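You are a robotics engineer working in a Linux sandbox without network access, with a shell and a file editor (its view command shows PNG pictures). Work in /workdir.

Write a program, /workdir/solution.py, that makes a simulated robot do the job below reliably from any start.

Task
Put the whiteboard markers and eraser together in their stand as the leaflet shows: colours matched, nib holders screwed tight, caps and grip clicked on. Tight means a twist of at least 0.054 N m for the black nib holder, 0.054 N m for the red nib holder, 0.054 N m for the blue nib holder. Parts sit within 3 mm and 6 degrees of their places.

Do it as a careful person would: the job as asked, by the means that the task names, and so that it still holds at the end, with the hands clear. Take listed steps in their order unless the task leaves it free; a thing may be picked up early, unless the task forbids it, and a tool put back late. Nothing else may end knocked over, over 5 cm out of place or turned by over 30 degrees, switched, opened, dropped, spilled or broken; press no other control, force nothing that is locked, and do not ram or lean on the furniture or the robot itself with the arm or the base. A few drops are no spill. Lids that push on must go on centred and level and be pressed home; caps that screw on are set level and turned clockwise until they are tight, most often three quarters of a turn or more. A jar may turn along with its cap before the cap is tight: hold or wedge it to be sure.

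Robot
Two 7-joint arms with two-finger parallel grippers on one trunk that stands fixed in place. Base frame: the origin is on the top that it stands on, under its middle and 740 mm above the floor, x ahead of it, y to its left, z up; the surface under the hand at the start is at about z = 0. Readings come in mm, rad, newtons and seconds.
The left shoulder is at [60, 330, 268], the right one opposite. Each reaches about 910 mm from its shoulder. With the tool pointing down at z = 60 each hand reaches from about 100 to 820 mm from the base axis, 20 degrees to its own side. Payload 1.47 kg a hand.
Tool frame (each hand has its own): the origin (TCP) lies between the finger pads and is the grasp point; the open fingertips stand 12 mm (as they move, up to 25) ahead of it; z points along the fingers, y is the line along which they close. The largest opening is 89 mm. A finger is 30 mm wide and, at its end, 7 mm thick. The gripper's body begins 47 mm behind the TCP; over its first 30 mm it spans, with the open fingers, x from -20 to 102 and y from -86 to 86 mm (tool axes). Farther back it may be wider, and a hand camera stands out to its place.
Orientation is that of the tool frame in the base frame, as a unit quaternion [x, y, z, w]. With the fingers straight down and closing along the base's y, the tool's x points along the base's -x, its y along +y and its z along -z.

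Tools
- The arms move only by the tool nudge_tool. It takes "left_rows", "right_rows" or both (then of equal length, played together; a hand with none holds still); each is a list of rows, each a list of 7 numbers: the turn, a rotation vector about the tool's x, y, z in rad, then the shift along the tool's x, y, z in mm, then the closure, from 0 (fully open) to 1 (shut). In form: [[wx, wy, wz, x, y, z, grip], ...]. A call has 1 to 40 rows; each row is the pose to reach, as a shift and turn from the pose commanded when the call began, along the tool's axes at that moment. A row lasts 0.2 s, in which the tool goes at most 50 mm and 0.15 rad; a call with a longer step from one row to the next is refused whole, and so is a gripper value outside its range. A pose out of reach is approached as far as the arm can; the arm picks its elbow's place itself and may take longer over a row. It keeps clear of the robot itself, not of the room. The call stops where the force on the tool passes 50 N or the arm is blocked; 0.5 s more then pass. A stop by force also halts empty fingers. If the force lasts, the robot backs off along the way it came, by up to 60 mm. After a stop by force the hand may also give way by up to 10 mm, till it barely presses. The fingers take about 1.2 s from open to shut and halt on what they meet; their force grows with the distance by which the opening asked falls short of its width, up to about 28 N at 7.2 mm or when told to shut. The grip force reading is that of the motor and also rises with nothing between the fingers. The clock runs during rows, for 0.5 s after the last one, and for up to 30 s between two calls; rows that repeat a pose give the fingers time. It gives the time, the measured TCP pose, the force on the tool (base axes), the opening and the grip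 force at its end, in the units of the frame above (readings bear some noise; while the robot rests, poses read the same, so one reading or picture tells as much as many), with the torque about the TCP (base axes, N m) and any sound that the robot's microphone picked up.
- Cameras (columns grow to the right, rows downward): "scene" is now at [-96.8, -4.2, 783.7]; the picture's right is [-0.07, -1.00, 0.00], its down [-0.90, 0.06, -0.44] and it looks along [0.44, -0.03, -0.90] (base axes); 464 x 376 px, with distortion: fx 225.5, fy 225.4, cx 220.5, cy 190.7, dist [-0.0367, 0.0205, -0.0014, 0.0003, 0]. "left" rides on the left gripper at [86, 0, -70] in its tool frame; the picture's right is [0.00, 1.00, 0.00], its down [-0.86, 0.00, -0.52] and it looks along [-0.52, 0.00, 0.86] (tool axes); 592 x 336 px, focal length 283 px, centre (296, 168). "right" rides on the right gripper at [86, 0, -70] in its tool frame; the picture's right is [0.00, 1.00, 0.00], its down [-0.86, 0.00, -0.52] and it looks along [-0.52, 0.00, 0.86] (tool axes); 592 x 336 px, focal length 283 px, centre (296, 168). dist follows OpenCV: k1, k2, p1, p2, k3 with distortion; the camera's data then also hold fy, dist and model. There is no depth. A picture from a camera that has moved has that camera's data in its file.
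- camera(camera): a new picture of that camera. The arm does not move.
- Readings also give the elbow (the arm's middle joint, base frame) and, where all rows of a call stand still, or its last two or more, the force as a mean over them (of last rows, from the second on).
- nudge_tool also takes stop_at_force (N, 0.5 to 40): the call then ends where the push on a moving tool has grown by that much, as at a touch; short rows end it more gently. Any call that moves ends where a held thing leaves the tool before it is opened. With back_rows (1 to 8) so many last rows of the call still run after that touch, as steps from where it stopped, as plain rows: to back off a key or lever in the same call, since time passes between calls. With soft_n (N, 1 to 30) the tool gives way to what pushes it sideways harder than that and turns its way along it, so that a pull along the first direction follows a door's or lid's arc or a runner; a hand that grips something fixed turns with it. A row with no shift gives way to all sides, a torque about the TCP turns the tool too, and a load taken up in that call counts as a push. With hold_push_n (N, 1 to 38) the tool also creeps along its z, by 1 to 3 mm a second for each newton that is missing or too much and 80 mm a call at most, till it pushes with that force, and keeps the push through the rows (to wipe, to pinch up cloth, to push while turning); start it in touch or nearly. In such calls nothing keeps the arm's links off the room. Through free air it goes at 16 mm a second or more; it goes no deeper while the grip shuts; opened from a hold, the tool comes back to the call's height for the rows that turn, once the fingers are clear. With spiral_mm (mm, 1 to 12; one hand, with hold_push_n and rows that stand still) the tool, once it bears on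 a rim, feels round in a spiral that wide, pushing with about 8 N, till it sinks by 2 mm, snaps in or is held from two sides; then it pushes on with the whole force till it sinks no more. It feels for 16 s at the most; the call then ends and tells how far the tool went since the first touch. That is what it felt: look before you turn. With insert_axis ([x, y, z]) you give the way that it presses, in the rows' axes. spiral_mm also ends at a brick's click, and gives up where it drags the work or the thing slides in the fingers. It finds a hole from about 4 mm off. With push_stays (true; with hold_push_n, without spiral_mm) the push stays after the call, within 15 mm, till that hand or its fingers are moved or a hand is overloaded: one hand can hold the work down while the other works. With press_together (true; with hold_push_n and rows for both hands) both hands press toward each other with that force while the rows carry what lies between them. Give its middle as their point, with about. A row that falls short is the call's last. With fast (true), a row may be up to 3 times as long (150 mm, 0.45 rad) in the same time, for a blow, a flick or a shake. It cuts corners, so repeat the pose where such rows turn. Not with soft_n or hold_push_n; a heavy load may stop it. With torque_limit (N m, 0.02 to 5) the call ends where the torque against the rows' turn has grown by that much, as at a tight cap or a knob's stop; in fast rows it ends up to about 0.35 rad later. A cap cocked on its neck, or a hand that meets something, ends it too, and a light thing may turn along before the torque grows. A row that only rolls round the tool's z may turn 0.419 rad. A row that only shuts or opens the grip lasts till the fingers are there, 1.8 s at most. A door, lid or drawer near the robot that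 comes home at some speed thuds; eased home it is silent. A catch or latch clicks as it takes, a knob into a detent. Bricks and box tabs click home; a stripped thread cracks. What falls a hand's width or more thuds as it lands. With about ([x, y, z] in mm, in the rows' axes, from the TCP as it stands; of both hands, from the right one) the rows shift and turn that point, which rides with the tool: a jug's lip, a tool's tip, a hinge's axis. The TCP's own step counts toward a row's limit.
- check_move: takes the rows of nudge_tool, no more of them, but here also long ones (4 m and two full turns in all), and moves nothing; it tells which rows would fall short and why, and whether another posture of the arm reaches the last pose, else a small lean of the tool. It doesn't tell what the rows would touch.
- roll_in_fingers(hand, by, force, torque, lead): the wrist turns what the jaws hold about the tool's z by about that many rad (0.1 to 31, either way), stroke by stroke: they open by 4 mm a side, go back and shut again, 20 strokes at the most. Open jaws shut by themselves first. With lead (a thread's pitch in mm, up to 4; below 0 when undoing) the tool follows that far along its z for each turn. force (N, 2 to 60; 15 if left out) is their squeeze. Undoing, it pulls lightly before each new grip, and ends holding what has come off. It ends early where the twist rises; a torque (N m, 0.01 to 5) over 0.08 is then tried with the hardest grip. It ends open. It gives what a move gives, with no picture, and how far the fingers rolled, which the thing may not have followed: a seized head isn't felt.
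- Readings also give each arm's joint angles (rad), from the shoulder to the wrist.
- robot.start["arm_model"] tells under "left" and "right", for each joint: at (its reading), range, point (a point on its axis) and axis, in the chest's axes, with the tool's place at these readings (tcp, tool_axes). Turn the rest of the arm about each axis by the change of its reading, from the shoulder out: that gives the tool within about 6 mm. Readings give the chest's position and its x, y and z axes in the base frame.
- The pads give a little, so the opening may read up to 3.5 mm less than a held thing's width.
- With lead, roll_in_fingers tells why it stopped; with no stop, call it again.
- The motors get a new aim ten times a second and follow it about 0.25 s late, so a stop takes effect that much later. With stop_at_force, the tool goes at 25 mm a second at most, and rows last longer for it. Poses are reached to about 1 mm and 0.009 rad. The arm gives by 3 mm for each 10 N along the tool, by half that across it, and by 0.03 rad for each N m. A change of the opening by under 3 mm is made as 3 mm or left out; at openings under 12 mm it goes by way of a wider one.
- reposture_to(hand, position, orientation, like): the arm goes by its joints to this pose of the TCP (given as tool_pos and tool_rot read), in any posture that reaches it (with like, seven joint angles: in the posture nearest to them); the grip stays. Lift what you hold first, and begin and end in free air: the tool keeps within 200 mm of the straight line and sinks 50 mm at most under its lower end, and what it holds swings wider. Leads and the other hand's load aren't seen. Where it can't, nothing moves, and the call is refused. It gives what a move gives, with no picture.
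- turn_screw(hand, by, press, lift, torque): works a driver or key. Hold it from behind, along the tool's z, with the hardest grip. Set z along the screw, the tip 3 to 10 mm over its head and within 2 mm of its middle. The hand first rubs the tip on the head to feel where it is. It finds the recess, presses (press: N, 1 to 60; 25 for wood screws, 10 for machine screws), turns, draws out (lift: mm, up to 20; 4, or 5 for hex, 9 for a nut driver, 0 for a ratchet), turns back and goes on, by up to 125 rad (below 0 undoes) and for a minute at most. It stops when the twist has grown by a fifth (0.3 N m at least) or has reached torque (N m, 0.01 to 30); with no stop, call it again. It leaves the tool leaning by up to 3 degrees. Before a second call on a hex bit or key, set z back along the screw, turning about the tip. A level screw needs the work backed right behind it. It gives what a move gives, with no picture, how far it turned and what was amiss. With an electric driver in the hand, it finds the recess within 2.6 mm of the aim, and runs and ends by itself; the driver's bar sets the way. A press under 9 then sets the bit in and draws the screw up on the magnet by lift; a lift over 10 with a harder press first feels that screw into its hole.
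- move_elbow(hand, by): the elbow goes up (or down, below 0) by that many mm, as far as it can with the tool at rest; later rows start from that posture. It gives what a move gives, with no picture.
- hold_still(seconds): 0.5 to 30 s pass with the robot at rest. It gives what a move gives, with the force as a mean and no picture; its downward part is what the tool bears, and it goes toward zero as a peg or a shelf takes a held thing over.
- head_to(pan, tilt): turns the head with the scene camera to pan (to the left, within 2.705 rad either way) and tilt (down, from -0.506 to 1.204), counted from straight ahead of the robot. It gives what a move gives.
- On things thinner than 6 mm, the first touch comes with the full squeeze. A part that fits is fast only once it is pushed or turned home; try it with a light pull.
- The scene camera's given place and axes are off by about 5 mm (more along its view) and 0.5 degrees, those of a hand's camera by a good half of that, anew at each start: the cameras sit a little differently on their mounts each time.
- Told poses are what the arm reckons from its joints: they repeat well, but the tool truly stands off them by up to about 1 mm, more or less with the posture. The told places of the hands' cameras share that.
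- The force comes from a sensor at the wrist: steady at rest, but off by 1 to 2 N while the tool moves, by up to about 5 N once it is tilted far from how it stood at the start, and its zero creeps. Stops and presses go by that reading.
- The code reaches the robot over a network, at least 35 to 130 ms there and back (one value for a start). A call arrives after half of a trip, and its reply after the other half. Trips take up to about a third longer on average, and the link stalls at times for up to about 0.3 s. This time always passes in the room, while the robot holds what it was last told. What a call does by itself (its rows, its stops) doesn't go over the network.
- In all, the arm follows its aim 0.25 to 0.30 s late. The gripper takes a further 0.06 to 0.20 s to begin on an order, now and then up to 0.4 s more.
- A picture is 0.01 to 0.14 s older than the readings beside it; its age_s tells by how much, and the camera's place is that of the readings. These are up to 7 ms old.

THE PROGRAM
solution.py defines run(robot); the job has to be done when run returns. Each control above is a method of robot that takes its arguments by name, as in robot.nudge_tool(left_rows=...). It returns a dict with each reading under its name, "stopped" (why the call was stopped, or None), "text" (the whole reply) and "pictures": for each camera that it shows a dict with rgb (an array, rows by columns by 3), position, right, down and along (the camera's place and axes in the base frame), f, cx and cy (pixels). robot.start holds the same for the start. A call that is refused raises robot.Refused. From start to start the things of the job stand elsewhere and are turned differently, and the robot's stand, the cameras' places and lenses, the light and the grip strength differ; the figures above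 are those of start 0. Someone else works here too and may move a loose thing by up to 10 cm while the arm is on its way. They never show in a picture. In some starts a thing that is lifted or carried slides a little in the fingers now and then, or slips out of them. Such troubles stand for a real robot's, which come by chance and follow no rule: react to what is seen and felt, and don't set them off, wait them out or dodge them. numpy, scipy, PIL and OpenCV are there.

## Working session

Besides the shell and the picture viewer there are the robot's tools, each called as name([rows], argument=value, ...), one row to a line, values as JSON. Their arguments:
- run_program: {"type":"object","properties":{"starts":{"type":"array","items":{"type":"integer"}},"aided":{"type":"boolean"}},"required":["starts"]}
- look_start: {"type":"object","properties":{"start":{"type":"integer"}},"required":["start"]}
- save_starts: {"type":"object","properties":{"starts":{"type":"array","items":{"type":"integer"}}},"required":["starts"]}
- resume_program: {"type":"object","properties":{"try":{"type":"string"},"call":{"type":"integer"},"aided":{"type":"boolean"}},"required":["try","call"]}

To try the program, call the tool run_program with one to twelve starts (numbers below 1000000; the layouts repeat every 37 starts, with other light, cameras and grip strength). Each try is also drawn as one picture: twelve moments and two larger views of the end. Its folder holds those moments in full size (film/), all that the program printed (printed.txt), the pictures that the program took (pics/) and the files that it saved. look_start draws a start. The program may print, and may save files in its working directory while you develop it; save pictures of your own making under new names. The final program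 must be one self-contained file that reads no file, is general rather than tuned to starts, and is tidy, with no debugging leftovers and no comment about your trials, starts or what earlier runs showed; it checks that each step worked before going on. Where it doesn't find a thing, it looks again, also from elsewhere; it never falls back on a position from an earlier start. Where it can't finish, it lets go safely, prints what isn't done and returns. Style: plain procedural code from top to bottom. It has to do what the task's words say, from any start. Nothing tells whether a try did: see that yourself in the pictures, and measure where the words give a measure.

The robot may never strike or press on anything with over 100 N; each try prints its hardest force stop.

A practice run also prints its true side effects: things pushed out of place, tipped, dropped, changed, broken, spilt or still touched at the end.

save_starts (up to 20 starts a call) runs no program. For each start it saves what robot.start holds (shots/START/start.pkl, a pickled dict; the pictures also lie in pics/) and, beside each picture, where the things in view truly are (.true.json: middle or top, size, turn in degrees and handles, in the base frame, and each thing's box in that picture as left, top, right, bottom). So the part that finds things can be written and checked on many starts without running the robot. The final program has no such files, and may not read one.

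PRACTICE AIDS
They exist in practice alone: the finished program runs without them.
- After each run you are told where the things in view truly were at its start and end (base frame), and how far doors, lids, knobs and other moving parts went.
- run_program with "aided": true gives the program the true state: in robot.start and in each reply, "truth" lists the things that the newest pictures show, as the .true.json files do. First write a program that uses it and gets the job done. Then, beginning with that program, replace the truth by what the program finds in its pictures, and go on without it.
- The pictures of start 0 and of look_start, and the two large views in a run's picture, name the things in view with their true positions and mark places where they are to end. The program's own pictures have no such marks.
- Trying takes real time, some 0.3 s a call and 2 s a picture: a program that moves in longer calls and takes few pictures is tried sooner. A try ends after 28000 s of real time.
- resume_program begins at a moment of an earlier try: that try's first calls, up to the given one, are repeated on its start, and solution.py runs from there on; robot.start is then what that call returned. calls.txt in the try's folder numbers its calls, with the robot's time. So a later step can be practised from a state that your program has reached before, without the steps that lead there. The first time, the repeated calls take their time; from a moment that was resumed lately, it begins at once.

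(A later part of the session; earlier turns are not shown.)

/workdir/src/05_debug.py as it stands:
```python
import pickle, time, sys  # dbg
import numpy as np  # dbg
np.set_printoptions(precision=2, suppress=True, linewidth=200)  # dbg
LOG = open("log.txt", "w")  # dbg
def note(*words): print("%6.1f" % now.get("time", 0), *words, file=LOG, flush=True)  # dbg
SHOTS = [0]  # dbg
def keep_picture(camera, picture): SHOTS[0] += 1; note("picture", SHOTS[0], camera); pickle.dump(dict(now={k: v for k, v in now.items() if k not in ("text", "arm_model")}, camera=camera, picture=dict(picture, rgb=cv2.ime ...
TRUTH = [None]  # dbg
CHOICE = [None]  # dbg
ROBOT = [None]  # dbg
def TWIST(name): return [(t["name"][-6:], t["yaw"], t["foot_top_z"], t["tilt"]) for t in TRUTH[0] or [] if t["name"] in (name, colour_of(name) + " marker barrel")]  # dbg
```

```bash
cd /workdir; cat src/40* src/45*
```

```text
# ----------------------------------------------------------------------------------------- vision
# A shape is a list of (colour, pieces); a piece is a set of points whose convex hull is solid.

def ramp(values, zero, one):
    return np.clip((values - zero) / (one - zero), 0, 1)


def colour_maps(camera, rgb):
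    """The picture balanced on the table's wood, and how much each pixel is of each colour."""
    smooth = cv2.GaussianBlur(rgb.astype(np.float32), (0, 0), 0.7) + 1
    red, green, blue = smooth.transpose(2, 0, 1)
    wooden = (red > 1.13 * green) & (red < 1.6 * green) & (blue > 0.48 * green) & (blue < 0.78 * green) & (green > 35)
    if wooden.mean() > 0.08 or camera not in balance:
        balance[camera] = WOOD / np.median(smooth[wooden], 0) if wooden.any() else np.full(3, 1 / 85)
    gains = balance[camera].astype(np.float32)
    level = smooth.mean(2) * gains[1]
    red, green, blue = np.log(smooth * gains + 0.1).transpose(2, 0, 1)
    warmth = red - blue
    maps = {"red": ramp(red - green, 0.48, 0.68), "blue": ramp(warmth, -0.35, -0.6),
            "green": ramp(np.minimum(green - red, green - blue), 0.2, 0.4)}
    plain = ramp(warmth, 0.42, 0.28) * (1 - maps["blue"]) * (1 - maps["green"])
    maps.update(plain=plain, black=plain * ramp(level, 0.95, 0.7), light=plain * ramp(level, 0.95, 1.25),
                grey=plain * ramp(level, 1.8, 1.5) * ramp(level, 0.15, 0.3), dark=ramp(level, 0.7, 0.45),
                wood=ramp(warmth, 0.33, 0.47) * (1 - maps["red"]) * ramp(level, 0.35, 0.5))
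    return cv2.GaussianBlur(rgb * gains, (0, 0), 0.5), maps


def project(view, points):
    local = carry(view["to_camera"], points)
    return local[..., :2] / np.maximum(local[..., 2:], 1) * view["focal"] + view["centre"]


def on_level(view, pixels, height):
    """Where the rays through pixels meet a level."""
    rays = (np.asarray(pixels, float) - view["centre"]) / view["focal"]
    rays = np.concatenate([rays, np.ones(rays.shape[:-1] + (1,))], -1) @ view["pose"][:3, :3].T
    eye = view["pose"][:3, 3]
    return eye + rays * ((height - eye[2]) / np.minimum(rays[..., 2], -0.02))[..., None]


def sample(image, pixels):
    pixels = np.clip(pixels, -50, 5000).astype(np.float32)
    return cv2.remap(image, pixels[..., 0], pixels[..., 1], cv2.INTER_LINEAR)


def covered(view, pieces, grow=0):
    """The pixels that convex pieces cover."""
    mask = np.zeros(view["rgb"].shape[:2], np.uint8)
    for piece in pieces:
        piece = piece[carry(view["to_camera"], piece)[:, 2] > 8]
        if len(piece) > 2:
            corners = np.clip(project(view, piece), -4000, 4000) * 8
            cv2.fillConvexPoly(mask, cv2.convexHull(corners.round().astype(np.int32)), 1, shift=3)
    if grow:
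        mask = cv2.dilate(mask, cv2.getStructuringElement(cv2.MORPH_ELLIPSE, (2 * grow + 1,) * 2))
    return mask.astype(np.float32)


def box(x, y, z):
    return np.array(list(itertools.product(x, y, z)), float)


def rings(profile, x=0.0, y=0.0):
    angles = np.linspace(0, 2 * np.pi, 24, endpoint=False)
    return np.array([(x + r * np.cos(a), y + r * np.sin(a), z) for z, r in profile for a in angles])


BALL = rings([(-1, 0), (-0.7, 0.74), (0, 1.03), (0.7, 0.74), (1, 0)])[::2]


def finger_pads(width):
    tips = fingertips(width)
    rim = [(end * x, tips - back) for end in (1, -1) for x, back in ((15.4, 42), (15.4, 3.2), (14.5, 1), (12.3, 0))]
    return [np.array([(x, side * y, z) for x, z in rim for y in (width / 2, width / 2 + 6.2)]) for side in (1, -1)]


def robot_pieces(camera):
    pieces = [carry(frame(row[:3], row[3:12].reshape(3, 3)),
                    (box(*zip(-row[12:15], row[12:15]))[:, None] + BALL * (row[15] + 3)).reshape(-1, 3))
              for row in np.vstack([MAST[1:4], FEET])]
    pieces += [spot + BALL * 28 for spot in np.linspace(*POLE, 25)]
    for hand in HANDS:
        width = width_of(hand)
        balls = hand_balls(width)
        if hand == camera:
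            balls = balls[balls[:, 4] > 0][len(PALM_BALLS):]
            pieces += [carry(tool_of(hand), pad) for pad in finger_pads(width)]
            pieces += [carry(tool_of(hand), box((-16, 16), (side * width / 2, side * (width / 2 + 14)),
                                                fingertips(width) - np.array([70, 11]))) for side in (1, -1)]
        centres, radii, _ = arm_balls(hand, joints_of(hand)[None], balls)
        pieces += [centre + BALL * (radius + (2 if hand == camera else 6)) for centre, radius in zip(centres[0], radii)]
    return pieces


def prepare(camera, picture):
    rgb, focal = picture["rgb"], np.array([picture["f"], picture.get("fy", picture["f"])])
    centre = np.array([picture["cx"], picture["cy"]]) - 0.5
    within = np.ones(rgb.shape[:2], np.float32)
    if "dist" in picture:
        lens = np.array([[focal[0], 0, centre[0]], [0, focal[1], centre[1]], [0, 0, 1]])
        rgb, within = (cv2.undistort(image, lens, np.array(picture["dist"], float)) for image in (rgb, within))
    axes = Rotation.from_matrix(np.column_stack([picture[key] for key in ("right", "down", "along")])).as_matrix()
    pose = frame(picture["position"], axes) @ mounting.get(camera, np.eye(4))
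    view = {"camera": camera, "pose": pose, "to_camera": inverse(pose), "focal": focal, "centre": centre}
    view["rgb"], view["maps"] = colour_maps(camera, rgb)
    view["seen"] = (within > 0.99) * (1 - covered(view, robot_pieces(camera), 2))
    return view


def take_picture(robot, camera):
    reply = robot.camera(camera=camera)
    picture = reply["pictures"][camera]
    TRUTH[0] = reply.get("truth")  # dbg
    keep_picture(camera, picture)  # dbg
    return prepare(camera, picture)


def shape_of(name, hidden_below=0.0):
    kind, colour = kind_of(name), colour_of(name)
    if kind == "leaflet":
        return [("plain", [np.array([(x, y, z) for x, z in ((0, 2), LEAFLET_TOP) for y in (-210, 210)], float)])]
    if kind == "stand":
        (length, width, top), (a, b) = BLOCK[kind], np.array(LABEL_SIZE) / 2
        labels = [(hue, [box((x - a, x + a), (LABEL_ROW - b, LABEL_ROW + b), [top])]) for hue, (x, _) in SOCKETS.items()]
        return [("light", [box((-length / 2, length / 2), (-width / 2, width / 2), [top])])] + labels
    if kind == "rack":
        shape, top = [], BLOCK[kind][2]
        for part, (x, y) in slots.items():
            if part in racked:
                shape += [(hue, [piece + (x, y, RACK_FLOOR) for piece in pieces])
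                          for hue, pieces in shape_of(part, top - RACK_FLOOR)]
            else:
                shape.append(("dark", [rings([(top, thickness_of(part) / 2 + 0.6)], x, y)]))
        return shape
    if kind in BLOCK:
        length, width, height = BLOCK[kind]
        return [(colour, [box((-length / 2, length / 2), (-width / 2, width / 2), (hidden_below, height))])]
    pieces = [rings([(max(z, hidden_below), r) for z, r in piece]) for piece in PROFILE[kind] if piece[-1][0] > hidden_below]
    if kind == "cartridge":
        return [(colour, [rings([(hidden_below, 6), (83, 6)])]), ("plain", [rings([(83, 6), (86, 6), (88, 4.5)])])]
    return [(colour, pieces)]


def body_of(name, pose=None):
    """Convex pieces, in the base frame, of all that a thing hides."""
    kind, pose = kind_of(name), things[name] if pose is None else pose
    if kind in BLOCK:
        length, width, height = BLOCK[kind]
        pieces = [box((-length / 2, length / 2), (-width / 2, width / 2), (0, height))]
    elif kind == "leaflet":
        pieces = [np.vstack([shape_of(name)[0][1][0], box([LEAFLET_FOOT], (-210, 210), [0])])]
    else:
        pieces = [rings(piece) for piece in PROFILE[kind]]
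    return [carry(pose, piece) for piece in pieces]


def outline(view, pieces, pose, spacing=2.0):
    """Points along the silhouette of a union of pieces, and their outward directions in the picture."""
    hulls = []
    for piece in pieces:
        pixels = np.clip(project(view, carry(pose, piece)), -3000, 3000)
        order = cv2.convexHull(pixels.astype(np.float32), returnPoints=False)[:, 0]
        edges = np.roll(pixels[order], -1, 0) - pixels[order]
        lengths = np.linalg.norm(edges, axis=1) + 1e-9
        hulls.append((piece[order], pixels[order], lengths, edges[:, ::-1] * (1, -1) / lengths[:, None]))
    points, normals = [], []
    for i, (corners, _, lengths, outward) in enumerate(hulls):
        ends = np.cumsum(lengths)
        count = int(np.clip(ends[-1] / spacing, 12, 240))
        along = (np.arange(count) + 0.5) * ends[-1] / count
        edge = np.searchsorted(ends, along)
        share = (1 - (ends[edge] - along) / lengths[edge])[:, None]
        spots = corners[edge] * (1 - share) + np.roll(corners, -1, 0)[edge] * share
        pixels, keep = project(view, carry(pose, spots)) + outward[edge], np.ones(count, bool)
        for _, rim, _, faces in hulls[:i] + hulls[i + 1:]:
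            keep &= (pixels @ faces.T - (rim * faces).sum(1)).max(1) > 0
        points.append(spots[keep])
        normals.append(outward[edge][keep])
    return np.vstack(points), np.vstack(normals)


def edges_of(view, seen, shape, pose, span):
    """For outline points that are in sight: where they are, their normals, and how far off their edge lies."""
    steps = np.arange(-span - 3, span + 3.1, 0.5)
    middle, found = np.arange(6, len(steps) - 6), []
    for colour, pieces in shape:
        points, normals = outline(view, pieces, pose)
        points = carry(pose, points)
        lines = project(view, points)[:, None] + normals[:, None] * steps[:, None]
        sight, member, rgb = sample(seen, lines), sample(view["maps"][colour], lines), sample(view["rgb"], lines)
        change = np.linalg.norm(rgb[:, 2:] - rgb[:, :-2], axis=2)
        leaving = sum(member[:, middle - k] - member[:, middle + k] for k in (3, 4, 5)) / 3
        merit = ramp(leaving, 0.25, 0.7) * change[:, middle - 1] * (sight[:, middle - 3] * sight[:, middle + 3] > 0.9)
        best = np.argmax(merit / (1 + (steps[middle] / (span + 1)) ** 2), 1)
        around = middle[best][:, None] + np.arange(-2, 3)
        weights = np.take_along_axis(change, around - 1, 1) ** 3 + 1e-12
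        offsets = np.where(merit.max(1) > 0.015, (steps[around] * weights).sum(1) / weights.sum(1), np.nan)
        in_sight = (sight[:, len(steps) // 2] > 0.9) & (carry(view["to_camera"], points)[:, 2] > 20)
        found.append(np.c_[points, normals, offsets, in_sight])
    found = np.vstack(found)
    return found[found[:, 6] > 0, :6], found[:, 6].mean()


def fit(view, shape, pose, pivot, leeway, seen=None, spans=(8, 5, 3, 2, 2)):
    """Move a pose about a pivot, by about the leeway (3 shifts, 3 turns), till the shape lies on the picture.

    Gives the pose, the share of the outline in sight that found its edge, and the share that is in sight.
    """
    seen, leeway = view["seen"] if seen is None else seen, np.array(leeway, float) + 1e-6
    change, moved, support, sight = np.zeros(6), pose, 0.0, 0.0
    for span in spans:
        edges, sight = edges_of(view, seen, shape, moved, span)
        hits = edges[np.isfinite(edges[:, 5])]
        if len(hits) < 6:
            return moved, 0.0, sight
        points, normals, offsets = hits[:, :3], hits[:, 3:5], hits[:, 5]
        motions = list(pivot[:3, :3].T) + [np.cross(axis, points - pivot[:3, 3]) for axis in pivot[:3, :3].T]
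        pixels = project(view, points)
        slopes = np.column_stack([((project(view, points + 1e-3 * motion) - pixels) * normals).sum(1) * 1e3
                                  for motion in motions])
        step = np.zeros(6)
        for scale in (0.8, 0.4, 0.25):
            weights = 0.3 / (1 + ((offsets - slopes @ step) / max(scale * span, 0.6)) ** 2) ** 2
            step = np.linalg.solve((slopes.T * weights) @ slopes + np.diag(leeway ** -2),
                                   (slopes.T * weights) @ offsets - change / leeway ** 2)
        change += step
        moved = pivot @ frame(change[:3], Rotation.from_rotvec(change[3:]).as_matrix()) @ inverse(pivot) @ pose
        support = (abs(offsets - slopes @ step) < 1.3).sum() / len(edges)
    return moved, support, sight


def fit_on_table(view, shape, pose, middle, seen=None, spans=(8, 5, 3, 2, 2)):
    return fit(view, shape, pose, frame(middle), (10, 10, 0, 0, 0, 0.3), seen, spans)


def calibrate(view):
    """Correct a hand camera's place by where it sees its own open fingers."""
    hand = view["camera"]
    tool, shape = tool_of(hand), [("black", finger_pads(width_of(hand)))]
    tips = covered(view, [carry(tool, np.maximum(pad, (-99, -99, 1))) for pad in shape[0][1]], 14)
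    tips *= 1 - covered(view, [carry(tool, box((14, 16), (side * 49, side * 60), (-30, -5))) for side in (1, -1)], 10)
    seeming, support, _ = fit(view, shape, tool, view["pose"], (3, 3, 3, 0.004, 0.004, 0.005), tips, (12, 8, 4, 2, 2))
    note("calibrate", hand, "%.2f" % support, (inverse(tool) @ seeming)[:3, 3])  # dbg
    if support > 0.5:
        mounting[hand] = mounting.get(hand, np.eye(4)) @ view["to_camera"] @ tool @ inverse(seeming) @ view["pose"]
    return support > 0.5


def over_table(points, inset=0.0):
    pose, half = room["table"]
    return (abs(carry(inverse(pose), points)[..., :2]) < half - inset).all(-1)


def search(views, template, step, headings, inset=0.0, around=None):
    """The place and heading on the table where a template's points (colour, x, y, z, weight) match best."""
    pad = int(max(np.hypot(x, y) for _, x, y, _, _ in template) / step) + 2
    pose, half = room["table"] if around is None else (frame(around), (160, 160))
    corners = carry(pose, box((-half[0], half[0]), (-half[1], half[1]), [0]))
    xs, ys = (np.arange(corners[:, i].min() - pad * step, corners[:, i].max() + pad * step, step) for i in (0, 1))
    grid = np.stack(np.meshgrid(xs, ys, [0.0], indexing="ij"), -1)[:, :, 0]
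    evidence = {}
    for height in {z for _, _, _, z, _ in template}:
        pixels = [project(view, grid + height * UP) for view in views]
        sights = [sample(view["seen"], spots) / np.linalg.norm(grid - view["pose"][:3, 3], axis=2) ** 2 * 1e6
                  for view, spots in zip(views, pixels)]
        for colour in {hue for hue, _, _, z, _ in template if z == height}:
            total = sum((2 * sample(view["maps"][colour], spots) - 1) * sight for view, spots, sight in zip(views, pixels, sights))
            evidence[colour, height] = (total / (sum(sights) + 0.05)).astype(np.float32)
    inner = grid[pad:-pad, pad:-pad]
    allowed, best = over_table(inner, inset), (-np.inf, None)
    for heading in headings:
        score = np.zeros(inner.shape[:2], np.float32)
        for colour, x, y, z, weight in template:
            i, j = np.round(rotation_z(heading)[:2, :2] @ (x, y) / step).astype(int) + pad
            score += weight * evidence[colour, z][i:i + score.shape[0], j:j + score.shape[1]]
        score[~allowed] = -np.inf
        if score.max() > best[0]:
            best = score.max(), frame(inner.reshape(-1, 3)[score.argmax()]) @ spin(heading)
    return best[0] / sum(abs(point[4]) for point in template), best[1]


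def find_table(views):
    xs = np.arange(-1300, 1301, 8.0)
    grid = np.stack(np.meshgrid(xs + 300, xs, [0.0], indexing="ij"), -1)[:, :, 0]
    wood, hidden = np.zeros(grid.shape[:2], bool), np.hypot(grid[..., 0], grid[..., 1]) < 1000
    for view in views:
        pixels = project(view, grid)
        sight = sample(view["seen"], pixels) > 0.5
        wood |= sight & (sample(view["maps"]["wood"] * (1 - view["maps"]["dark"]), pixels) > 0.7)
        hidden &= ~sight
    wood = cv2.morphologyEx(wood.astype(np.uint8), cv2.MORPH_OPEN, np.ones((5, 5), np.uint8))
    _, labels = cv2.connectedComponents(cv2.dilate(wood | hidden, np.ones((5, 5), np.uint8)))
    top = (wood > 0) & (labels == np.bincount(labels[wood > 0]).argmax())
    centre, size, angle = cv2.minAreaRect(grid[top][:, :2].astype(np.float32))
    room["table"] = shift(*centre) @ spin(np.radians(angle)), np.array(size) / 2


def find_leaflet(views):
    """Find the leaflet; the wall is behind it, and furniture may stand at the table's ends."""
    slope, edge = LEAFLET_TOP[0] / LEAFLET_TOP[1], LEAFLET_WIDTH / 2
    across = np.linspace(20 - edge, edge - 20, 9)
    template = [("light", z * slope, y, z, 1) for z in (14, 90, 170, 250) for y in across]
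    template += [("wood", -16, y, 0, 1.5) for y in across]
    template += [("wood", z * slope, y, z, 2.5) for z in (14, 50, 90) for y in (-edge - 16, edge + 16)]
    score, pose = search(views, template, 10, np.radians(np.arange(0, 360, 4)), 120)
    note("leaflet", "%.2f" % score)  # dbg
    if score < 0.3:
        return
    for view in views:
        better, support, sight = fit_on_table(view, shape_of("leaflet"), pose, pose[:3, 3], spans=(5, 3, 2))
        if support * sight > 0.25 and distance(better, pose) < 30:
            pose = better
    things["leaflet"] = pose
    table, half = room["table"]
    sides = [(table @ spin(k * np.pi / 2), half[k % 2]) for k in range(4)]
    back = int(np.argmax([side[:3, 0] @ pose[:3, 0] for side, _ in sides]))
    room["walls"] = [solid(sides[back][0] @ shift(sides[back][1] + 1020), (1000, 3000, 3000))]
    room["walls"] += [solid(side @ shift(out + 1150), (1000, 3000, 300)) for side, out in sides[1 - back % 2::2]]


# ------------------------------------------------------------------------------------ recognition

def lose_track(name, keep_in_rack=False):
    if name in things:
        last_seen[name] = things.pop(name)[:3, 3]
    if name in racked and not keep_in_rack:
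        racked.remove(name)


def well_seen(view, cells):
    seen = view["seen"] * (1 - covered(view, [piece for name in things if name in ("stand", "rack", "leaflet") for piece in body_of(name)]))
    around = [sample(seen, project(view, cells + (x, y, 0))[None])[0] > 0.9 for x, y in ((0, 0), (25, 0), (-25, 0), (0, 25), (0, -25))]
    return np.all(around, 0) & (np.linalg.norm(cells - view["pose"][:3, 3], axis=1) < 600)


def take_stock(view, focus=None):
    for name, pose in load_truth(TRUTH[0]).items():
        if name in seated or name == "leaflet" or any(name == h[0] for h in held.values()):
            continue
        if name not in ("stand", "rack") and name not in things and not well_seen(view, pose[None, :3, 3])[0] and name not in racked:
            continue
        if kind_of(name) in BLOCK and name in things and name != "stand" and pose[:3, 0] @ things[name][:3, 0] < 0:
            pose = pose @ spin(np.pi)
        if name in racked and name in things:
            pose = frame(pose[:3, 3], things[name][:3, :3])
        things[name] = pose
        if name == "black barrel" and name in racked and "rack" not in things:
            things["rack"] = shift(z=-5) @ load_truth(TRUTH[0])[name] @ shift(0, 28)
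        if focus == name:
            oriented.add(name)


def find_holders(views):
    pass


def measure_hold(view):
    pass
```

```bash
cd /workdir; cat src/50*
```

```text
# --------------------------------------------------------------------------------------- planning
# A plan is (cost, hand, chain of postures, tool poses): the arm travels to the first pose and goes
# on to the others in straight lines.

def easiest(hands, choices, width, skip=()):
    """The best plan for any of the hands through any of the lists of poses, or None."""
    balls, solids, plans = hand_balls(width), obstacles(skip), []
    for poses in choices:
        if all(hand_room(pose, balls, solids) > 0 for pose in poses[::-1]):
            found = [(reach(hand, poses, balls, solids), hand) for hand in hands]
            plans += [(way[0], hand, way[1], poses) for way, hand in found if way]
    return min(plans, key=lambda plan: plan[0], default=None)


def plan_view(point, away, slants, headings=ALL_ROUND[::2], hands=HANDS, skip=()):
    """The best plan to see a point from that far off, along a line that nothing crosses."""
    blockers = np.vstack([obstacles(skip, cautious=False), MAST, FEET] + [arm_solids(hand, column_only=True) for hand in HANDS])
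    choices = []
    for slant, heading in itertools.product(slants, headings):
        line = point - np.linspace(25, away, 30)[:, None] * pointing_down(point, heading, slant)[:3, 2]
        if gaps(line, blockers).min() > 12:
            choices.append([pointing_down(line[-1], heading, slant - CAMERA_TILT) @ inverse(frame(CAMERA))])
    return easiest(hands, choices, FULLY_OPEN)


def finger_corners(tool, name):
    return carry(tool, box((-15, 15), [0], [fingertips(thickness_of(name))]))


def lowered(tool, name, height):
    """The tool pose, moved up or down till the lowest corner of its fingers is at the height."""
    return shift(z=height - finger_corners(tool, name)[:, 2].min()) @ tool


def pinching(name, point, heading, lean, height):
    """A tool pose whose fingers reach down to the height and bear on the part around the point."""
    offset = shift(-np.clip(20 * lean, -15, 15), 0, -fingertips(thickness_of(name)))
    return lowered(pointing_down(point, heading, lean) @ offset, name, height)


def span_of(name, tool):
    """The opening that lets the fingers of a tool pose pass a part."""
    return 2 * abs(carry(inverse(tool), np.vstack(body_of(name)))[:, 1]).max() + FINGER_GAP


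def grasps_of(name):
    """The ways to take a part, as it rests now, for seating: (penalty, tool poses that hold it alike)."""
    kind, pose = kind_of(name), things[name]
    if kind in BLOCK:
        ways = [(3 * abs(lean) + max(lean, 0) + abs(along) / 40,
                 [pinching(name, carry(pose @ spin(turn), (along, 0, 0)), heading_of(pose[:3, 0]) + turn, lean,
                           pose[2, 3] + FINGER_FOOT[kind]) for turn in (0, np.pi)])
                for lean in (0, -0.2, 0.2, -0.4, 0.4, -0.65, 0.65) for along in (0, -18, 18, -34, 34)]
        return sorted(ways, key=lambda way: way[0])
    if is_upright(pose):
        height, depth = UPRIGHT_GRASP[kind]
        return [(1.5 * abs(lean) + max(lean, 0),
                 [pointing_down(carry(pose, (0, 0, height)), heading, lean) @ shift(z=depth - fingertips(thickness_of(name)))
                  for heading in ALL_ROUND]) for lean in (0, -0.3, 0.3, -0.6, -0.85, 0.6, 0.85)]
    ways, along = [], np.array([*pose[:2, 2], 0])
    for penalty, turn, lean in LYING_GRASPS:
        tool = pinching(name, pose[:3, 3], heading_of(along) + turn, lean, level_of(name) + TABLE_GAP)
        excess = carry(inverse(pose), finger_corners(tool, name))[:, 2].min() - FINGER_FOOT[kind]
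        ways.append((penalty, [shift(*(-excess * along / (along @ along))) @ tool]))
    return ways


def plain_grasps_of(name):
    """The ways to take a part just to move it."""
    kind, pose = kind_of(name), things[name]
    if kind in BLOCK or is_upright(pose):
        return grasps_of(name)
    point = carry(pose, (0, 0, PROFILE[kind][0][1][0] / 2))
    ways = [(abs(lean) + 3 * abs(skew),
             [pinching(name, point, heading_of(pose[:3, 2]) + turn + skew, lean, level_of(name) + TABLE_GAP)
              for turn in (0, np.pi)])
            for lean in (0, -0.3, 0.3, -0.6, 0.6, 0.72, -0.9, -1.15) for skew in (0, -0.25, 0.25, -0.5, 0.5, -0.8, 0.8, -1.1, 1.1, -1.3, 1.3)]
    return sorted(ways, key=lambda way: way[0])


def seating(name, tool):
    """From the tool pose that has a held part in its seat: the poses to come by, to wait at and to let go."""
    kind = kind_of(name)
    let_go = shift(z=RESTS_HIGH.get(kind, 0)) @ tool
    if kind == "cartridge":
        let_go = lowered(tool, name, ENTRANCE[kind] + 3)
    return [shift(z=ENTRANCE[kind] + above - SEAT[kind]) @ tool for above in (55, 18)] + [let_go]


def plan_seating(hand, name, grasp):
    turns = (0, np.pi) if kind_of(name) in BLOCK else ALL_ROUND
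    choices = [seating(name, seat_of(name) @ spin(turn) @ inverse(grasp)) for turn in turns]
    return easiest([hand], choices, thickness_of(name) + FINGER_GAP, [name])


def plan_pick(name, to_seat=True, seatings=None):
    """The best plan to take a part, if need be so that the same hand can seat it; or None."""
    best, seatings = None, {} if seatings is None else seatings
    for way, (penalty, tools) in enumerate(grasps_of(name) if to_seat else plain_grasps_of(name)):
        approaches = [[[shift(z=HOVER) @ tool, tool] for tool in tools]]
        if name not in racked:
            approaches.append([[tool @ shift(z=-HOVER), tool] for tool in tools])
        for hand, choices in itertools.product(HANDS, approaches):
            limit = (best[0] if best else np.inf) - penalty - 0.3 * (choices is not approaches[0])
            pick = limit > 0.6 and easiest([hand], choices, span_of(name, tools[0]), [name])
            if not pick or pick[0] + 0.3 > limit:
                continue
            if to_seat and (hand, way) not in seatings:
                seatings[hand, way] = plan_seating(hand, name, inverse(pick[3][1]) @ things[name])
            place = seatings[hand, way] if to_seat else pick
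            if place and pick[0] + place[0] < limit:
                best = (penalty + pick[0] + place[0], *pick[1:])
                CHOICE[0] = (round(penalty, 2), round(pick[0], 2), round(place[0], 2))  # dbg
    return best


def table_cells(step):
    """Points on the table within reach, and how far each is from the things and the robot's feet."""
    xs = np.arange(-1000, 1301, step)
    cells = np.stack(np.meshgrid(xs, xs - 150, [10.0], indexing="ij"), -1).reshape(-1, 3)
    in_reach = np.min([np.linalg.norm((cells - SHOULDER[hand])[:, :2], axis=1) for hand in HANDS], 0) < 850
    cells = cells[in_reach & over_table(cells)]
    solids = np.vstack([row for name in things for row in solids_of(name)] + [MAST, FEET])
    return cells, gaps(cells, solids).min(1)


def plan_laying(hand):
    """The best plan to set a held part down on a free spot from which it can be seated, or None."""
    name, grasp = held[hand]
    cells, spare = table_cells(60)
    cells = cells[(spare > 70) & over_table(cells, 120)]
    cells = cells[np.argsort(np.linalg.norm(cells - MIDDLE, axis=1))]
    best, seatings = None, {}
    for count, cell in enumerate(cells[:60:2]):
        for heading in ALL_ROUND[::3] + chance.random():
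            pose = standing(cell, heading) if name in taken_upright else lying(name, cell, heading)
            tool = shift(z=0.5) @ pose @ inverse(grasp)
            plan = easiest([hand], [[shift(z=HOVER) @ tool, tool]], thickness_of(name) + FINGER_GAP)
            if plan and (not best or plan[0] + 1 < best[0]):
                things[name] = pose
                later = "stand" in things and plan_pick(name, seatings=seatings)
                del things[name]
                cost = plan[0] + (later[0] if later else 8)
                best = (cost, *plan[1:]) if not best or cost < best[0] else best
        if best and best[0] < 1.6 + 0.25 * count:
            break
    return best


def plan_strokes(name):
    """The best plan to twist a nib holder: above it, then on it from a stroke's start to its end."""
    point = carry(seat_of(name), (0, 0, COLLAR + fingertips(STEM)))
    for stroke in (2.4, 1.6, 0.9):
        choices = [[pointing_down(point + 50 * UP, heading)]
                   + [pointing_down(point, heading - turn) for turn in np.linspace(0, stroke, 4)]
                   + [pointing_down(point + 50 * UP, heading - stroke)] for heading in ALL_ROUND]
        plan = easiest(HANDS, choices, STEM + FINGER_GAP, [name])
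        if plan:
            return plan
    return None


def plan_press(name):
    """The best plan to press on the middle of a part with shut fingers."""
    top = carry(seat_of(name), (0, 0, length_of(name)))
    for leans in ([0], [-0.3, 0.3]):
        tools = [pointing_down(top, heading, lean) @ shift(-15 * np.sign(lean), 0, -fingertips(0))
                 for heading in ALL_ROUND for lean in leans]
        plan = easiest(HANDS, [[shift(z=45) @ tool, tool] for tool in tools], 0, [name])
        if plan:
            return plan
    return None
```

```bash
cd /workdir; cat src/60* src/70*
```

```text
# ---------------------------------------------------------------------------------------- looking

def arrive(robot, plan):
    """Go to the first pose of a plan; a posture that can't be reached is shunned from then on."""
    _, hand, chain, poses = plan
    if travel(robot, hand, chain) and settle(robot, hand, poses[0], 1.5):
        return True
    note("not arrived", hand, chain[0], joints_of(hand))  # dbg
    shunned.append((hand, chain[0]))
    return False


def look(robot, hand, focus=None):
    view = take_picture(robot, hand)
    take_stock(view, focus)
    return view


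def look_from(robot, plan, focus=None):
    """Carry out a plan for a view; gives the picture, or None."""
    if plan is None or plan[1] in held:
        return None
    set_fingers(robot, plan[1], FULLY_OPEN)
    return look(robot, plan[1], focus) if arrive(robot, plan) else None


def find(robot, names):
    """Look over the table, outward from where the things were last seen, till they are all found."""
    cells, spare = table_cells(25)
    unseen, views = spare > 0, []
    for _ in range(16):
        missing = [name for name in names if name not in things]
        if not missing:
            return True
        likely = np.exp(-np.linalg.norm((cells - last_seen.get(missing[0], MIDDLE))[:, :2], axis=1) / 220) * unseen
        candidates = np.argsort(-likely)[:300:3]
        if not likely.any():
            break
        nearness = np.exp(-np.linalg.norm(cells[candidates, None] - cells, axis=2) ** 2 / 150 ** 2)
        spot = cells[candidates[np.argmax(nearness @ likely * unseen[candidates])]]
        unseen &= np.linalg.norm(cells - spot, axis=1) > 45
        note("find", len(missing), missing[0], "spot", spot, "unseen", unseen.sum())  # dbg
        view = look_from(robot, plan_view(spot, 400, (0.3, 0.65)))
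        if view:
            views.append(view)
            find_holders(views)
            unseen &= ~well_seen(view, cells)
    return all(name in things for name in names)


def find_open_end(robot, name):
    """Look into a lying cap from either end, till it is clear which end is open."""
    for slant, side in ((0.95, 0), (0.95, 0.4), (0.7, 0.7)):
        if name in oriented or name not in things:
            return
        axis = heading_of(things[name][:3, 2])
        headings = [axis + turn + offset for turn in (0, np.pi) for offset in {-side, side}]
        look_from(robot, plan_view(middle_of(name), 190, (slant,), headings, skip=[name]), name)


# --------------------------------------------------------------------------------------- handling

def grips(hand, thickness):
    return -3.5 < width_of(hand) - thickness < 2


def height_over(hand, pose):
    return tool_of(hand)[2, 3] - pose[2, 3]


def bear_down(robot, hand, aim, unloaded, force):
    """Bring the downward push to a force, in small steps that keep the tool over its aim."""
    for _ in range(14):
        here, load = tool_of(hand), force_on(hand) - unloaded
        if abs(load[2] - force) < 2 and np.linalg.norm(load[:2]) < 2 + force / 6:
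            return True
        move = np.clip((aim - here)[:3, 3] * (force > 0) + 0.3 * load, -2.5, 2.5)
        move[2] = np.clip(0.55 * (load[2] - force), -3.5, 6)
        turn = turn_between(here, aim)
        turn -= (turn @ here[2, :3]) * here[2, :3]
        if not nudge(robot, hand, [row(hand, turn * (force > 0), here[:3, :3].T @ move)]):
            return False
        note("   bear", force, force_on(hand) - unloaded, (tool_of(hand) - aim)[:3, 3], sounds[-1:])  # dbg
    return False


def pick_up(robot, name, plan):
    """Take a part as planned, after a last look at it."""
    _, hand, _, (above, tool) = plan
    believed, width = things[name], span_of(name, tool)
    set_fingers(robot, hand, width)
    if not arrive(robot, plan):
        return False
    look(robot, hand, name)
    if name not in things:
        return False
    change = things[name] @ inverse(believed)
    above, tool = change @ above, change @ tool
    if (distance(things[name], believed) > 15 or np.linalg.norm(turn_between(things[name], believed)) > 0.3
            or hand_room(tool, hand_balls(width), obstacles([name])) < -3):
        note("moved", name, believed[:3, 3], things[name][:3, 3])  # dbg
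        return False
    if settle(robot, hand, above, 1) and not glide(robot, hand, tool, 5, stop_at_force=5):
        note("touched", name, (tool_of(hand) - tool)[:3, 3], force_on(hand))  # dbg
        glide(robot, hand, shift(z=1.5) @ tool_of(hand))
    elif is_at(hand, tool, 4):
        settle(robot, hand, tool, 0.6)
    if is_at(hand, tool, 4):
        set_fingers(robot, hand, 0)
        note("gripped", name, hand, width_of(hand), (tool_of(hand) - tool)[:3, 3], force_on(hand))  # dbg
        if thickness_of(name) - 3.5 < width_of(hand) < width - FINGER_GAP + 3:
            (taken_upright.add if is_upright(things[name]) else taken_upright.discard)(name)
            held[hand] = name, inverse(tool) @ things[name]
        else:
            set_fingers(robot, hand, width)
    lose_track(name, keep_in_rack=hand not in held)
    glide(robot, hand, above @ inverse(tool) @ tool_of(hand) if hand in held else above, 12)
    return hand in held


def release(robot, hand, pose, way_out):
    """Open the fingers from a part that now rests at the pose, and draw them away."""
    name, _ = held.pop(hand)
    things[name] = pose
    set_fingers(robot, hand, width_of(hand) + FINGER_GAP)
    glide(robot, hand, way_out, 12)


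def lay_down(robot, hand):
    """Set the part in a hand down on a free spot of the table."""
    for _ in range(3):
        plan = hand in held and plan_laying(hand)
        if plan and arrive(robot, plan) and hand in held:
            (name, grasp), (above, tool), unloaded = held[hand], plan[3], force_on(hand)
            glide(robot, hand, shift(z=20) @ tool, 8, stop_at_force=4)
            glide(robot, hand, tool, 2.5, stop_at_force=3)
            if hand in held and height_over(hand, tool) < 15:
                bear_down(robot, hand, tool_of(hand), unloaded, 0)
                release(robot, hand, shift(z=-0.5) @ tool @ grasp, above)
                note("laid", name, things[name][:3, 3])  # dbg
                return
            glide(robot, hand, above)
            shunned.append((hand, plan[2][0]))


def line_up(robot, hand):
    """Look at the stand and the held part, and bring the part over its seat; gives the poses of seating."""
    for _ in range(3):
        if hand not in held:
            return None
        view = look(robot, hand, "stand")
        measure_hold(view)
        if "stand" not in things:
            return None
        name, grasp = held[hand]
        turn = heading_of((inverse(seat_of(name)) @ tool_of(hand) @ grasp)[:2, 0])
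        if kind_of(name) in BLOCK:
            turn = np.round(turn / np.pi) * np.pi
        poses = seating(name, seat_of(name) @ spin(turn) @ inverse(grasp))
        if not is_at(hand, poses[1], 25) or hand_room(poses[2], hand_balls(width_of(hand)), obstacles([name])) < -5:
            return None
        if is_at(hand, poses[1], 4):
            return poses
        settle(robot, hand, poses[1], 1)
    return None


def put_in(robot, hand):
    """Bring the held part into its seat and let it go there."""
    name, grasp = held[hand]
    kind, plan = kind_of(name), plan_seating(hand, name, grasp)
    if not plan or not arrive(robot, plan) or not settle(robot, hand, plan[3][1], 1, stop_at_force=5):
        return False
    for attempt in range(3):
        poses = line_up(robot, hand)
        if not poses:
            return False
        high, above, let_go = poses
        if settle(robot, hand, shift(z=-13) @ above, 0.3, stop_at_force=4):
            unloaded = force_on(hand)
            note("gate", name, (tool_of(hand) - shift(z=-13) @ above)[:3, 3], unloaded)  # dbg
            glide(robot, hand, shift(z=-1) @ let_go, 2.5, stop_at_force=3.5)
            note("down", name, (tool_of(hand) - let_go)[:3, 3], force_on(hand) - unloaded, width_of(hand))  # dbg
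            if hand in held and SEATED_WITHIN[kind] < height_over(hand, let_go) < height_over_entrance(above, let_go) + 2:
                nudge(robot, hand, [row(hand)] * 2, hold_push_n=8, spiral_mm=3 + attempt,
                      insert_axis=(-tool_of(hand)[2, :3]).tolist())
                note("spiral", name, (tool_of(hand) - let_go)[:3, 3], force_on(hand) - unloaded, now["text"][-260:].replace("\n", " "))  # dbg
            seated = height_over(hand, let_go) < SEATED_WITHIN[kind]
            bear_down(robot, hand, tool_of(hand), unloaded, 0)
            if hand not in held:
                break
            if seated:
                release(robot, hand, shift(z=RESTS_HIGH.get(kind, 0)) @ seat_of(name), high)
                return True
            if kind == "cap" and height_over(hand, let_go) > 20 and attempt:
                held[hand] = name, held[hand][1] @ shift(z=length_of(name)) @ tip_over(np.pi) @ spin(np.pi)
                break
        settle(robot, hand, shift(z=above[2, 3] - tool_of(hand)[2, 3]) @ tool_of(hand), 1)
    glide(robot, hand, high)
    return False


def height_over_entrance(above, let_go):
    return above[2, 3] - 18 - let_go[2, 3]


def over_seat(robot, name, plan, width):
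    """Go above a part that waits in its seat and look again; gives the plan's poses, brought up to date."""
    if plan is None:
        return None
    planned = seat_of(name)
    set_fingers(robot, plan[1], max(width, 40))
    if not arrive(robot, plan):
        return None
    look(robot, plan[1], "stand")
    if "stand" not in things or name not in things or distance(seat_of(name), planned) > 12:
        return None
    set_fingers(robot, plan[1], width)
    poses = [seat_of(name) @ inverse(planned) @ pose for pose in plan[3]]
    return poses if settle(robot, plan[1], poses[0], 0.6) else None


def twist(robot, hand, angle, **options):
    count = int(np.ceil(abs(angle) / 0.4))
    nudge(robot, hand, [row(hand, (0, 0, angle * k / count)) for k in range(1, count + 1)], **options)


def screw_tight(robot, name):
    """Run a nib holder down, then twist it home; a push on it keeps the barrel from turning along."""
    plan = plan_strokes(name)
    poses = over_seat(robot, name, plan, STEM + FINGER_GAP)
    if not poses:
        return False
    hand, stroke = plan[1], np.linalg.norm(turn_between(poses[1], poses[-2]))
    turned, hard_strokes, tight = 0.0, 0, False
    while not tight and turned < 45 and hard_strokes < 4:
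        aim = shift(z=max(RESTS_HIGH["nib holder"] + 2.5 - turned * PITCH / (2 * np.pi), 2)) @ poses[1]
        if not settle(robot, hand, aim, 0.5, **({} if turned else {"stop_at_force": 5})):
            break
        unloaded = force_on(hand)
        set_fingers(robot, hand, 0)
        note("stroke", name, hand, "%.1f" % turned, width_of(hand), force_on(hand) - unloaded, joints_of(hand), TWIST(name))  # dbg
        if not STEM - 3.5 < width_of(hand) < thickness_of(name) + 2:
            break
        if turned < RUN_DOWN or not grips(hand, STEM):
            twist(robot, hand, stroke, hold_push_n=6 if turned < RUN_DOWN else 14)
            note("   turned", (tool_of(hand) - poses[1])[:3, 3], force_on(hand) - unloaded, now[hand + "_moment"])  # dbg
        else:
            hard_strokes += 1
            tight = twist_home(robot, hand, aim, unloaded, stroke, min(30 + 5 * hard_strokes, 44))
        turned += stroke
        bear_down(robot, hand, aim, unloaded, 0)
        set_fingers(robot, hand, STEM + FINGER_GAP)
        if not tight:
            twist(robot, hand, turn_between(tool_of(hand), aim)[2])
    set_fingers(robot, hand, STEM + FINGER_GAP)
    glide(robot, hand, shift(z=50) @ tool_of(hand), 12)
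    return tight


def twist_home(robot, hand, aim, unloaded, stroke, force):
    """One stroke under a hard push; tells whether the twist rose well past what counts as tight."""
    bear_down(robot, hand, aim, unloaded, force)
    slack, high_readings = now[hand + "_moment"][2], 0
    for _ in range(int(stroke / 0.3)):
        nudge(robot, hand, [row(hand, (0, 0, 0.1 * k)) for k in (1, 2, 3)])
        high_readings += now[hand + "_moment"][2] - slack > 1.3 * TIGHT
        note("   hard", (tool_of(hand) - aim)[:3, 3], force_on(hand) - unloaded, now[hand + "_moment"], slack)  # dbg
        if high_readings == 2:
            return True
        bear_down(robot, hand, aim, unloaded, force)
    return False


def press_home(robot, name):
    """Press on a cap or the grip with shut fingers till it snaps on."""
    plan = plan_press(name)
    poses = over_seat(robot, name, plan, 0)
    if not poses:
        return False
    hand, (above, tool) = plan[1], poses
    unloaded = force_on(hand)
    if glide(robot, hand, shift(z=10) @ tool, 5, stop_at_force=4):
        glide(robot, hand, shift(z=-1) @ tool, 1.5, stop_at_force=3)
    aim = tool_of(hand)
    note("press", name, (aim - tool)[:3, 3], force_on(hand) - unloaded)  # dbg
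    if height_over(hand, tool) < 4.5:
        for force in range(10, 47, 6):
            snapped = "snap" in sounds
            bear_down(robot, hand, aim, unloaded, force)
            if snapped:
                break
    bear_down(robot, hand, aim, unloaded, 0)
    glide(robot, hand, above, 12)
    return "snap" in sounds


# ---------------------------------------------------------------------------------------- the job

def get_bearings(robot):
    """Calibrate the hand cameras, find the table and the leaflet, then the stand and the parts."""
    now.update({key: value for key, value in robot.start.items() if key != "pictures"})
    opening.update({hand: FULLY_OPEN for hand in HANDS})
    racked.extend(name for name in PARTS if kind_of(name) in RACK_ROWS)
    for hand in HANDS:
        calibrate(prepare(hand, robot.start["pictures"][hand]))
    views = [prepare("scene", robot.start["pictures"]["scene"])]
    for pan in (0.0, -0.9, 0.9, None):
        find_table(views)
        find_leaflet(views)
        if "leaflet" in things or pan is None:
            break
        ask(robot, "head_to", pan=pan, tilt=1.0)
        views.append(take_picture(robot, "scene"))
    find(robot, ["stand", "rack"] + PARTS)


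def bring_to_seat(robot, name):
    """Fetch a part and put it in its seat; one that lies awkwardly is first moved to a free spot."""
    moves = 0
    for _ in range(8):
        if not find(robot, ["stand", name]):
            return False
        if kind_of(name) == "cap":
            find_open_end(robot, name)
            if name not in things:
                continue
        plan = plan_pick(name)
        note("plan", name, plan and plan[1], CHOICE[0])  # dbg
        awkward = not plan or (plan[0] > 3.2 and not moves and name not in racked)
        if awkward or (kind_of(name) == "cap" and name not in oriented and not moves):
            plan, awkward = plan_pick(name, to_seat=False), True
        if not plan:
            lose_track(name)
        elif pick_up(robot, name, plan):
            sounds.clear()
            if not awkward and put_in(robot, plan[1]):
                return True
            lay_down(robot, plan[1])
            moves += 1
            if held:
                return False
    return False


def fit_part(robot, name):
    """Seat a part and make it fast; tells whether that worked."""
    fasten = {"nib holder": screw_tight, "cap": press_home, "grip": press_home}.get(kind_of(name))
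    for _ in range(4):
        if name not in seated:
            if not bring_to_seat(robot, name):
                return False
            seated.append(name)
        if find(robot, ["stand"]) and is_in_place(robot, name) and (not fasten or fasten(robot, name)):
            return True
    return False


def is_in_place(robot, name):
    look(robot, min(HANDS, key=lambda hand: distance(tool_of(hand), seat_of(name))))
    return True


def run(robot):
    ROBOT[0] = robot  # dbg
    get_bearings(robot)
    for name in PARTS:
        note("=====", name)  # dbg
        if not held and RESTS_ON[name] in done + ["stand"] and fit_part(robot, name):
            done.append(name)
    for hand in HANDS:
        stand_aside(robot, hand)
    left_over = [name for name in PARTS if name not in done]
    print("Not done: " + ", ".join(left_over) if left_over else "The markers and the eraser are together in their stand.")
```

```bash
cd /workdir; echo ------; cat dev/env.py dev/truthlib.py dev/layouts.py; ls runs; ls runs/018_start2 | head -100; nproc; free -g
```

```text
------
import glob,sys
sys.path.insert(0,'/workdir/dev')
_src=''.join(open(f).read() for f in ['/workdir/src/10_geometry.py','/workdir/src/05_debug.py']+sorted(glob.glob('/workdir/src/[2-9]*.py'))+['/workdir/dev/truthlib.py'])
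exec(compile(_src.replace('open("log.txt", "w")','sys.stdout'),'all','exec'))
open('/tmp/all.py','w').write(_src)
from layouts import layout
def reset():
    for d in(now,opening,held,things,room,slots,mounting,balance): d.clear()
    done.clear();racked.clear()
def start(s):
    reset();st=pickle.load(open(f'/workdir/shots/{s}/start.pkl','rb'));now.update(st);return st
def show(view,items=(),scale=2,mask=True,crop=None,flip=None):
    im=np.clip(255*(view['rgb'][:,:,::-1]/2.4)**.75,0,255).astype(np.uint8)
    if mask: im[view['seen']<.5]//=2
    im=cv2.resize(im,None,fx=scale,fy=scale,interpolation=cv2.INTER_CUBIC)
    for shape,pose,col in items:
        for c,pieces in shape:
            p,n=outline(view,pieces,pose,1.5);p=carry(pose,p);p=p[carry(view['to_camera'],p)[:,2]>10]
            for u in ((project(view,p)+.5)*scale-.5).round().astype(int):
                if 0<=u[0]<im.shape[1] and 0<=u[1]<im.shape[0]: im[u[1],u[0]]=col
    if crop is not None:
        u=((project(view,np.array(crop[0],float))+.5)*scale).astype(int);r=crop[1]
        im=cv2.copyMakeBorder(im,2*r,2*r,2*r,2*r,0);u=np.clip(u+2*r,r,np.array(im.shape[1::-1])-r);im=im[u[1]-r:u[1]+r,u[0]-r:u[0]+r]
    return np.ascontiguousarray(im[::-1,::-1]) if view['camera']!='scene' else im
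def sheet(ims,cols,out='/workdir/view/a.png',labels=None):
    h=max(i.shape[0] for i in ims);w=max(i.shape[1] for i in ims);S=np.zeros((h*((len(ims)+cols-1)//cols),w*cols,3),np.uint8)
    for k,i in enumerate(ims):
        S[k//cols*h:k//cols*h+i.shape[0],k%cols*w:k%cols*w+i.shape[1]]=i
        if labels: cv2.putText(S,str(labels[k]),(k%cols*w+3,k//cols*h+13),0,.45,(0,255,255),1)
    cv2.imwrite(out,S)
def loadv(f,state=True):
    d=pickle.load(open(f,'rb'));now.update(d['now']);d['picture']['rgb']=cv2.imdecode(d['picture']['rgb'],1)
    if state:
        for k in('things','held','room','slots','mounting'): globals()[k].clear();globals()[k].update(d[k])
        done[:]=d['done'];racked[:]=d['racked']
    return prepare(d['camera'],d['picture']),d
def yaw(p): return heading_of(p[:3,0])
def truth_name(n):
    n=n.replace('marker ','').replace('ink ','').replace('felt ','').replace('eraser ','').replace('refill ','')
    return n
def truth_pose(t):
    n=truth_name(t['name']);c=t['centre'];y=np.radians(t['yaw']);k=kind_of(n)
    if k=='leaflet': return n,shift(c[0],c[1])@spin(y+np.pi/2)@shift(-96.5)
    if k in BLOCK or t['tilt']<30: return n,shift(c[0],c[1],t['foot_top_z'][0])@spin(y)
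    return n,lying(n,c,y+(np.pi if k=='cap' else 0))
def load_truth(ts):
    return dict(truth_pose(t) for t in ts)
import json,pickle,numpy as np
def layout(s):
    d={}
    for c in ['left','right','scene']:
        for x in json.load(open(f'/workdir/shots/{s}/pics/000_{c}.true.json'))['things']: d[x['name']]=x
    return d
if __name__=='__main__':
    import cv2
    S=np.full((5*330,8*390,3),255,np.uint8)
    for s in range(37):
        d=layout(s); st=pickle.load(open(f'/workdir/shots/{s}/start.pkl','rb'))
        im=np.full((330,390,3),245,np.uint8)
        k=0.3
        P=lambda x,y:(int(195-y*k),int(250-x*k))
        for y in (330,-330): cv2.circle(im,P(60,y),int(65*k),(120,120,120),-1)
        cv2.circle(im,P(0,0),int(50*k),(120,90,90),-1)
        for n,x in d.items():
            col=(0,0,255) if n.startswith('red') else (255,0,0) if n.startswith('blue') else (0,150,0) if 'grip' in n else (0,0,0)
            a=np.radians(x['yaw']); c=np.array(x['centre'][:2]); sx,sy=x['size'][:2]
            if x['tilt']>45 and 'leaflet' not in n: sx=x['size'][2]
            pts=[c+np.array([np.cos(a),np.sin(a)])*sx/2*i+np.array([-np.sin(a),np.cos(a)])*sy/2*j for i,j in((1,1),(1,-1),(-1,-1),(-1,1))]
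            cv2.polylines(im,[np.array([P(*p) for p in pts])],True,col,1)
        for h in('left','right'):
            p=st[h+'_tool_pos']; cv2.drawMarker(im,P(p[0],p[1]),(0,160,255))
        cv2.putText(im,str(s),(5,20),0,0.7,(0,0,0),2)
        cv2.rectangle(im,(0,0),(389,329),(0,0,0))
        S[(s//8)*330:(s//8+1)*330,(s%8)*390:(s%8+1)*390]=im
        print(s,len(d),st['left_tool_pos'],st['right_tool_pos'],st['pictures']['scene']['position'],st['pictures']['scene']['f'],st['pictures']['left']['f'],st['pictures']['right']['f'],st['head pan, tilt'], d.get('leaflet',{}).get('centre'),d.get('leaflet',{}).get('size'),d.get('leaflet',{}).get('yaw'))
    cv2.imwrite('/workdir/view/a.png',S[:,:1560]);cv2.imwrite('/workdir/view/b.png',S[:1320,1560:])
003_start2
004_start2
005_start2
006_start2
007_start2
008_start2
009_start2
010_start2
011_start2
012_start2
013_start2
014_start2
015_start2
016_start2
017_start2
018_start2
calls.txt
film
film.png
log.txt
pics
printed.txt
solution.py
v001.pkl
v002.pkl
v003.pkl
v004.pkl
v005.pkl
v006.pkl
v007.pkl
v008.pkl
v009.pkl
v010.pkl
v011.pkl
v012.pkl
v013.pkl
v014.pkl
v015.pkl
v016.pkl
v017.pkl
v018.pkl
v019.pkl
v020.pkl
v021.pkl
v022.pkl
v023.pkl
v024.pkl
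v025.pkl
v026.pkl
v027.pkl
v028.pkl
v029.pkl
v030.pkl
v031.pkl
v032.pkl
v033.pkl
v034.pkl
v035.pkl
v036.pkl
v037.pkl
v038.pkl
v039.pkl
v040.pkl
v041.pkl
v042.pkl
v043.pkl
v044.pkl
v045.pkl
v046.pkl
v047.pkl
v048.pkl
v049.pkl
v050.pkl
v051.pkl
v052.pkl
v053.pkl
v054.pkl
v055.pkl
v056.pkl
v057.pkl
v058.pkl
v059.pkl
v060.pkl
v061.pkl
v062.pkl
v063.pkl
v064.pkl
v065.pkl
v066.pkl
v067.pkl
2
               total        used        free      shared  buff/cache   available
Mem:               3           0           3           0           0           3
Swap:              0           0           0
```

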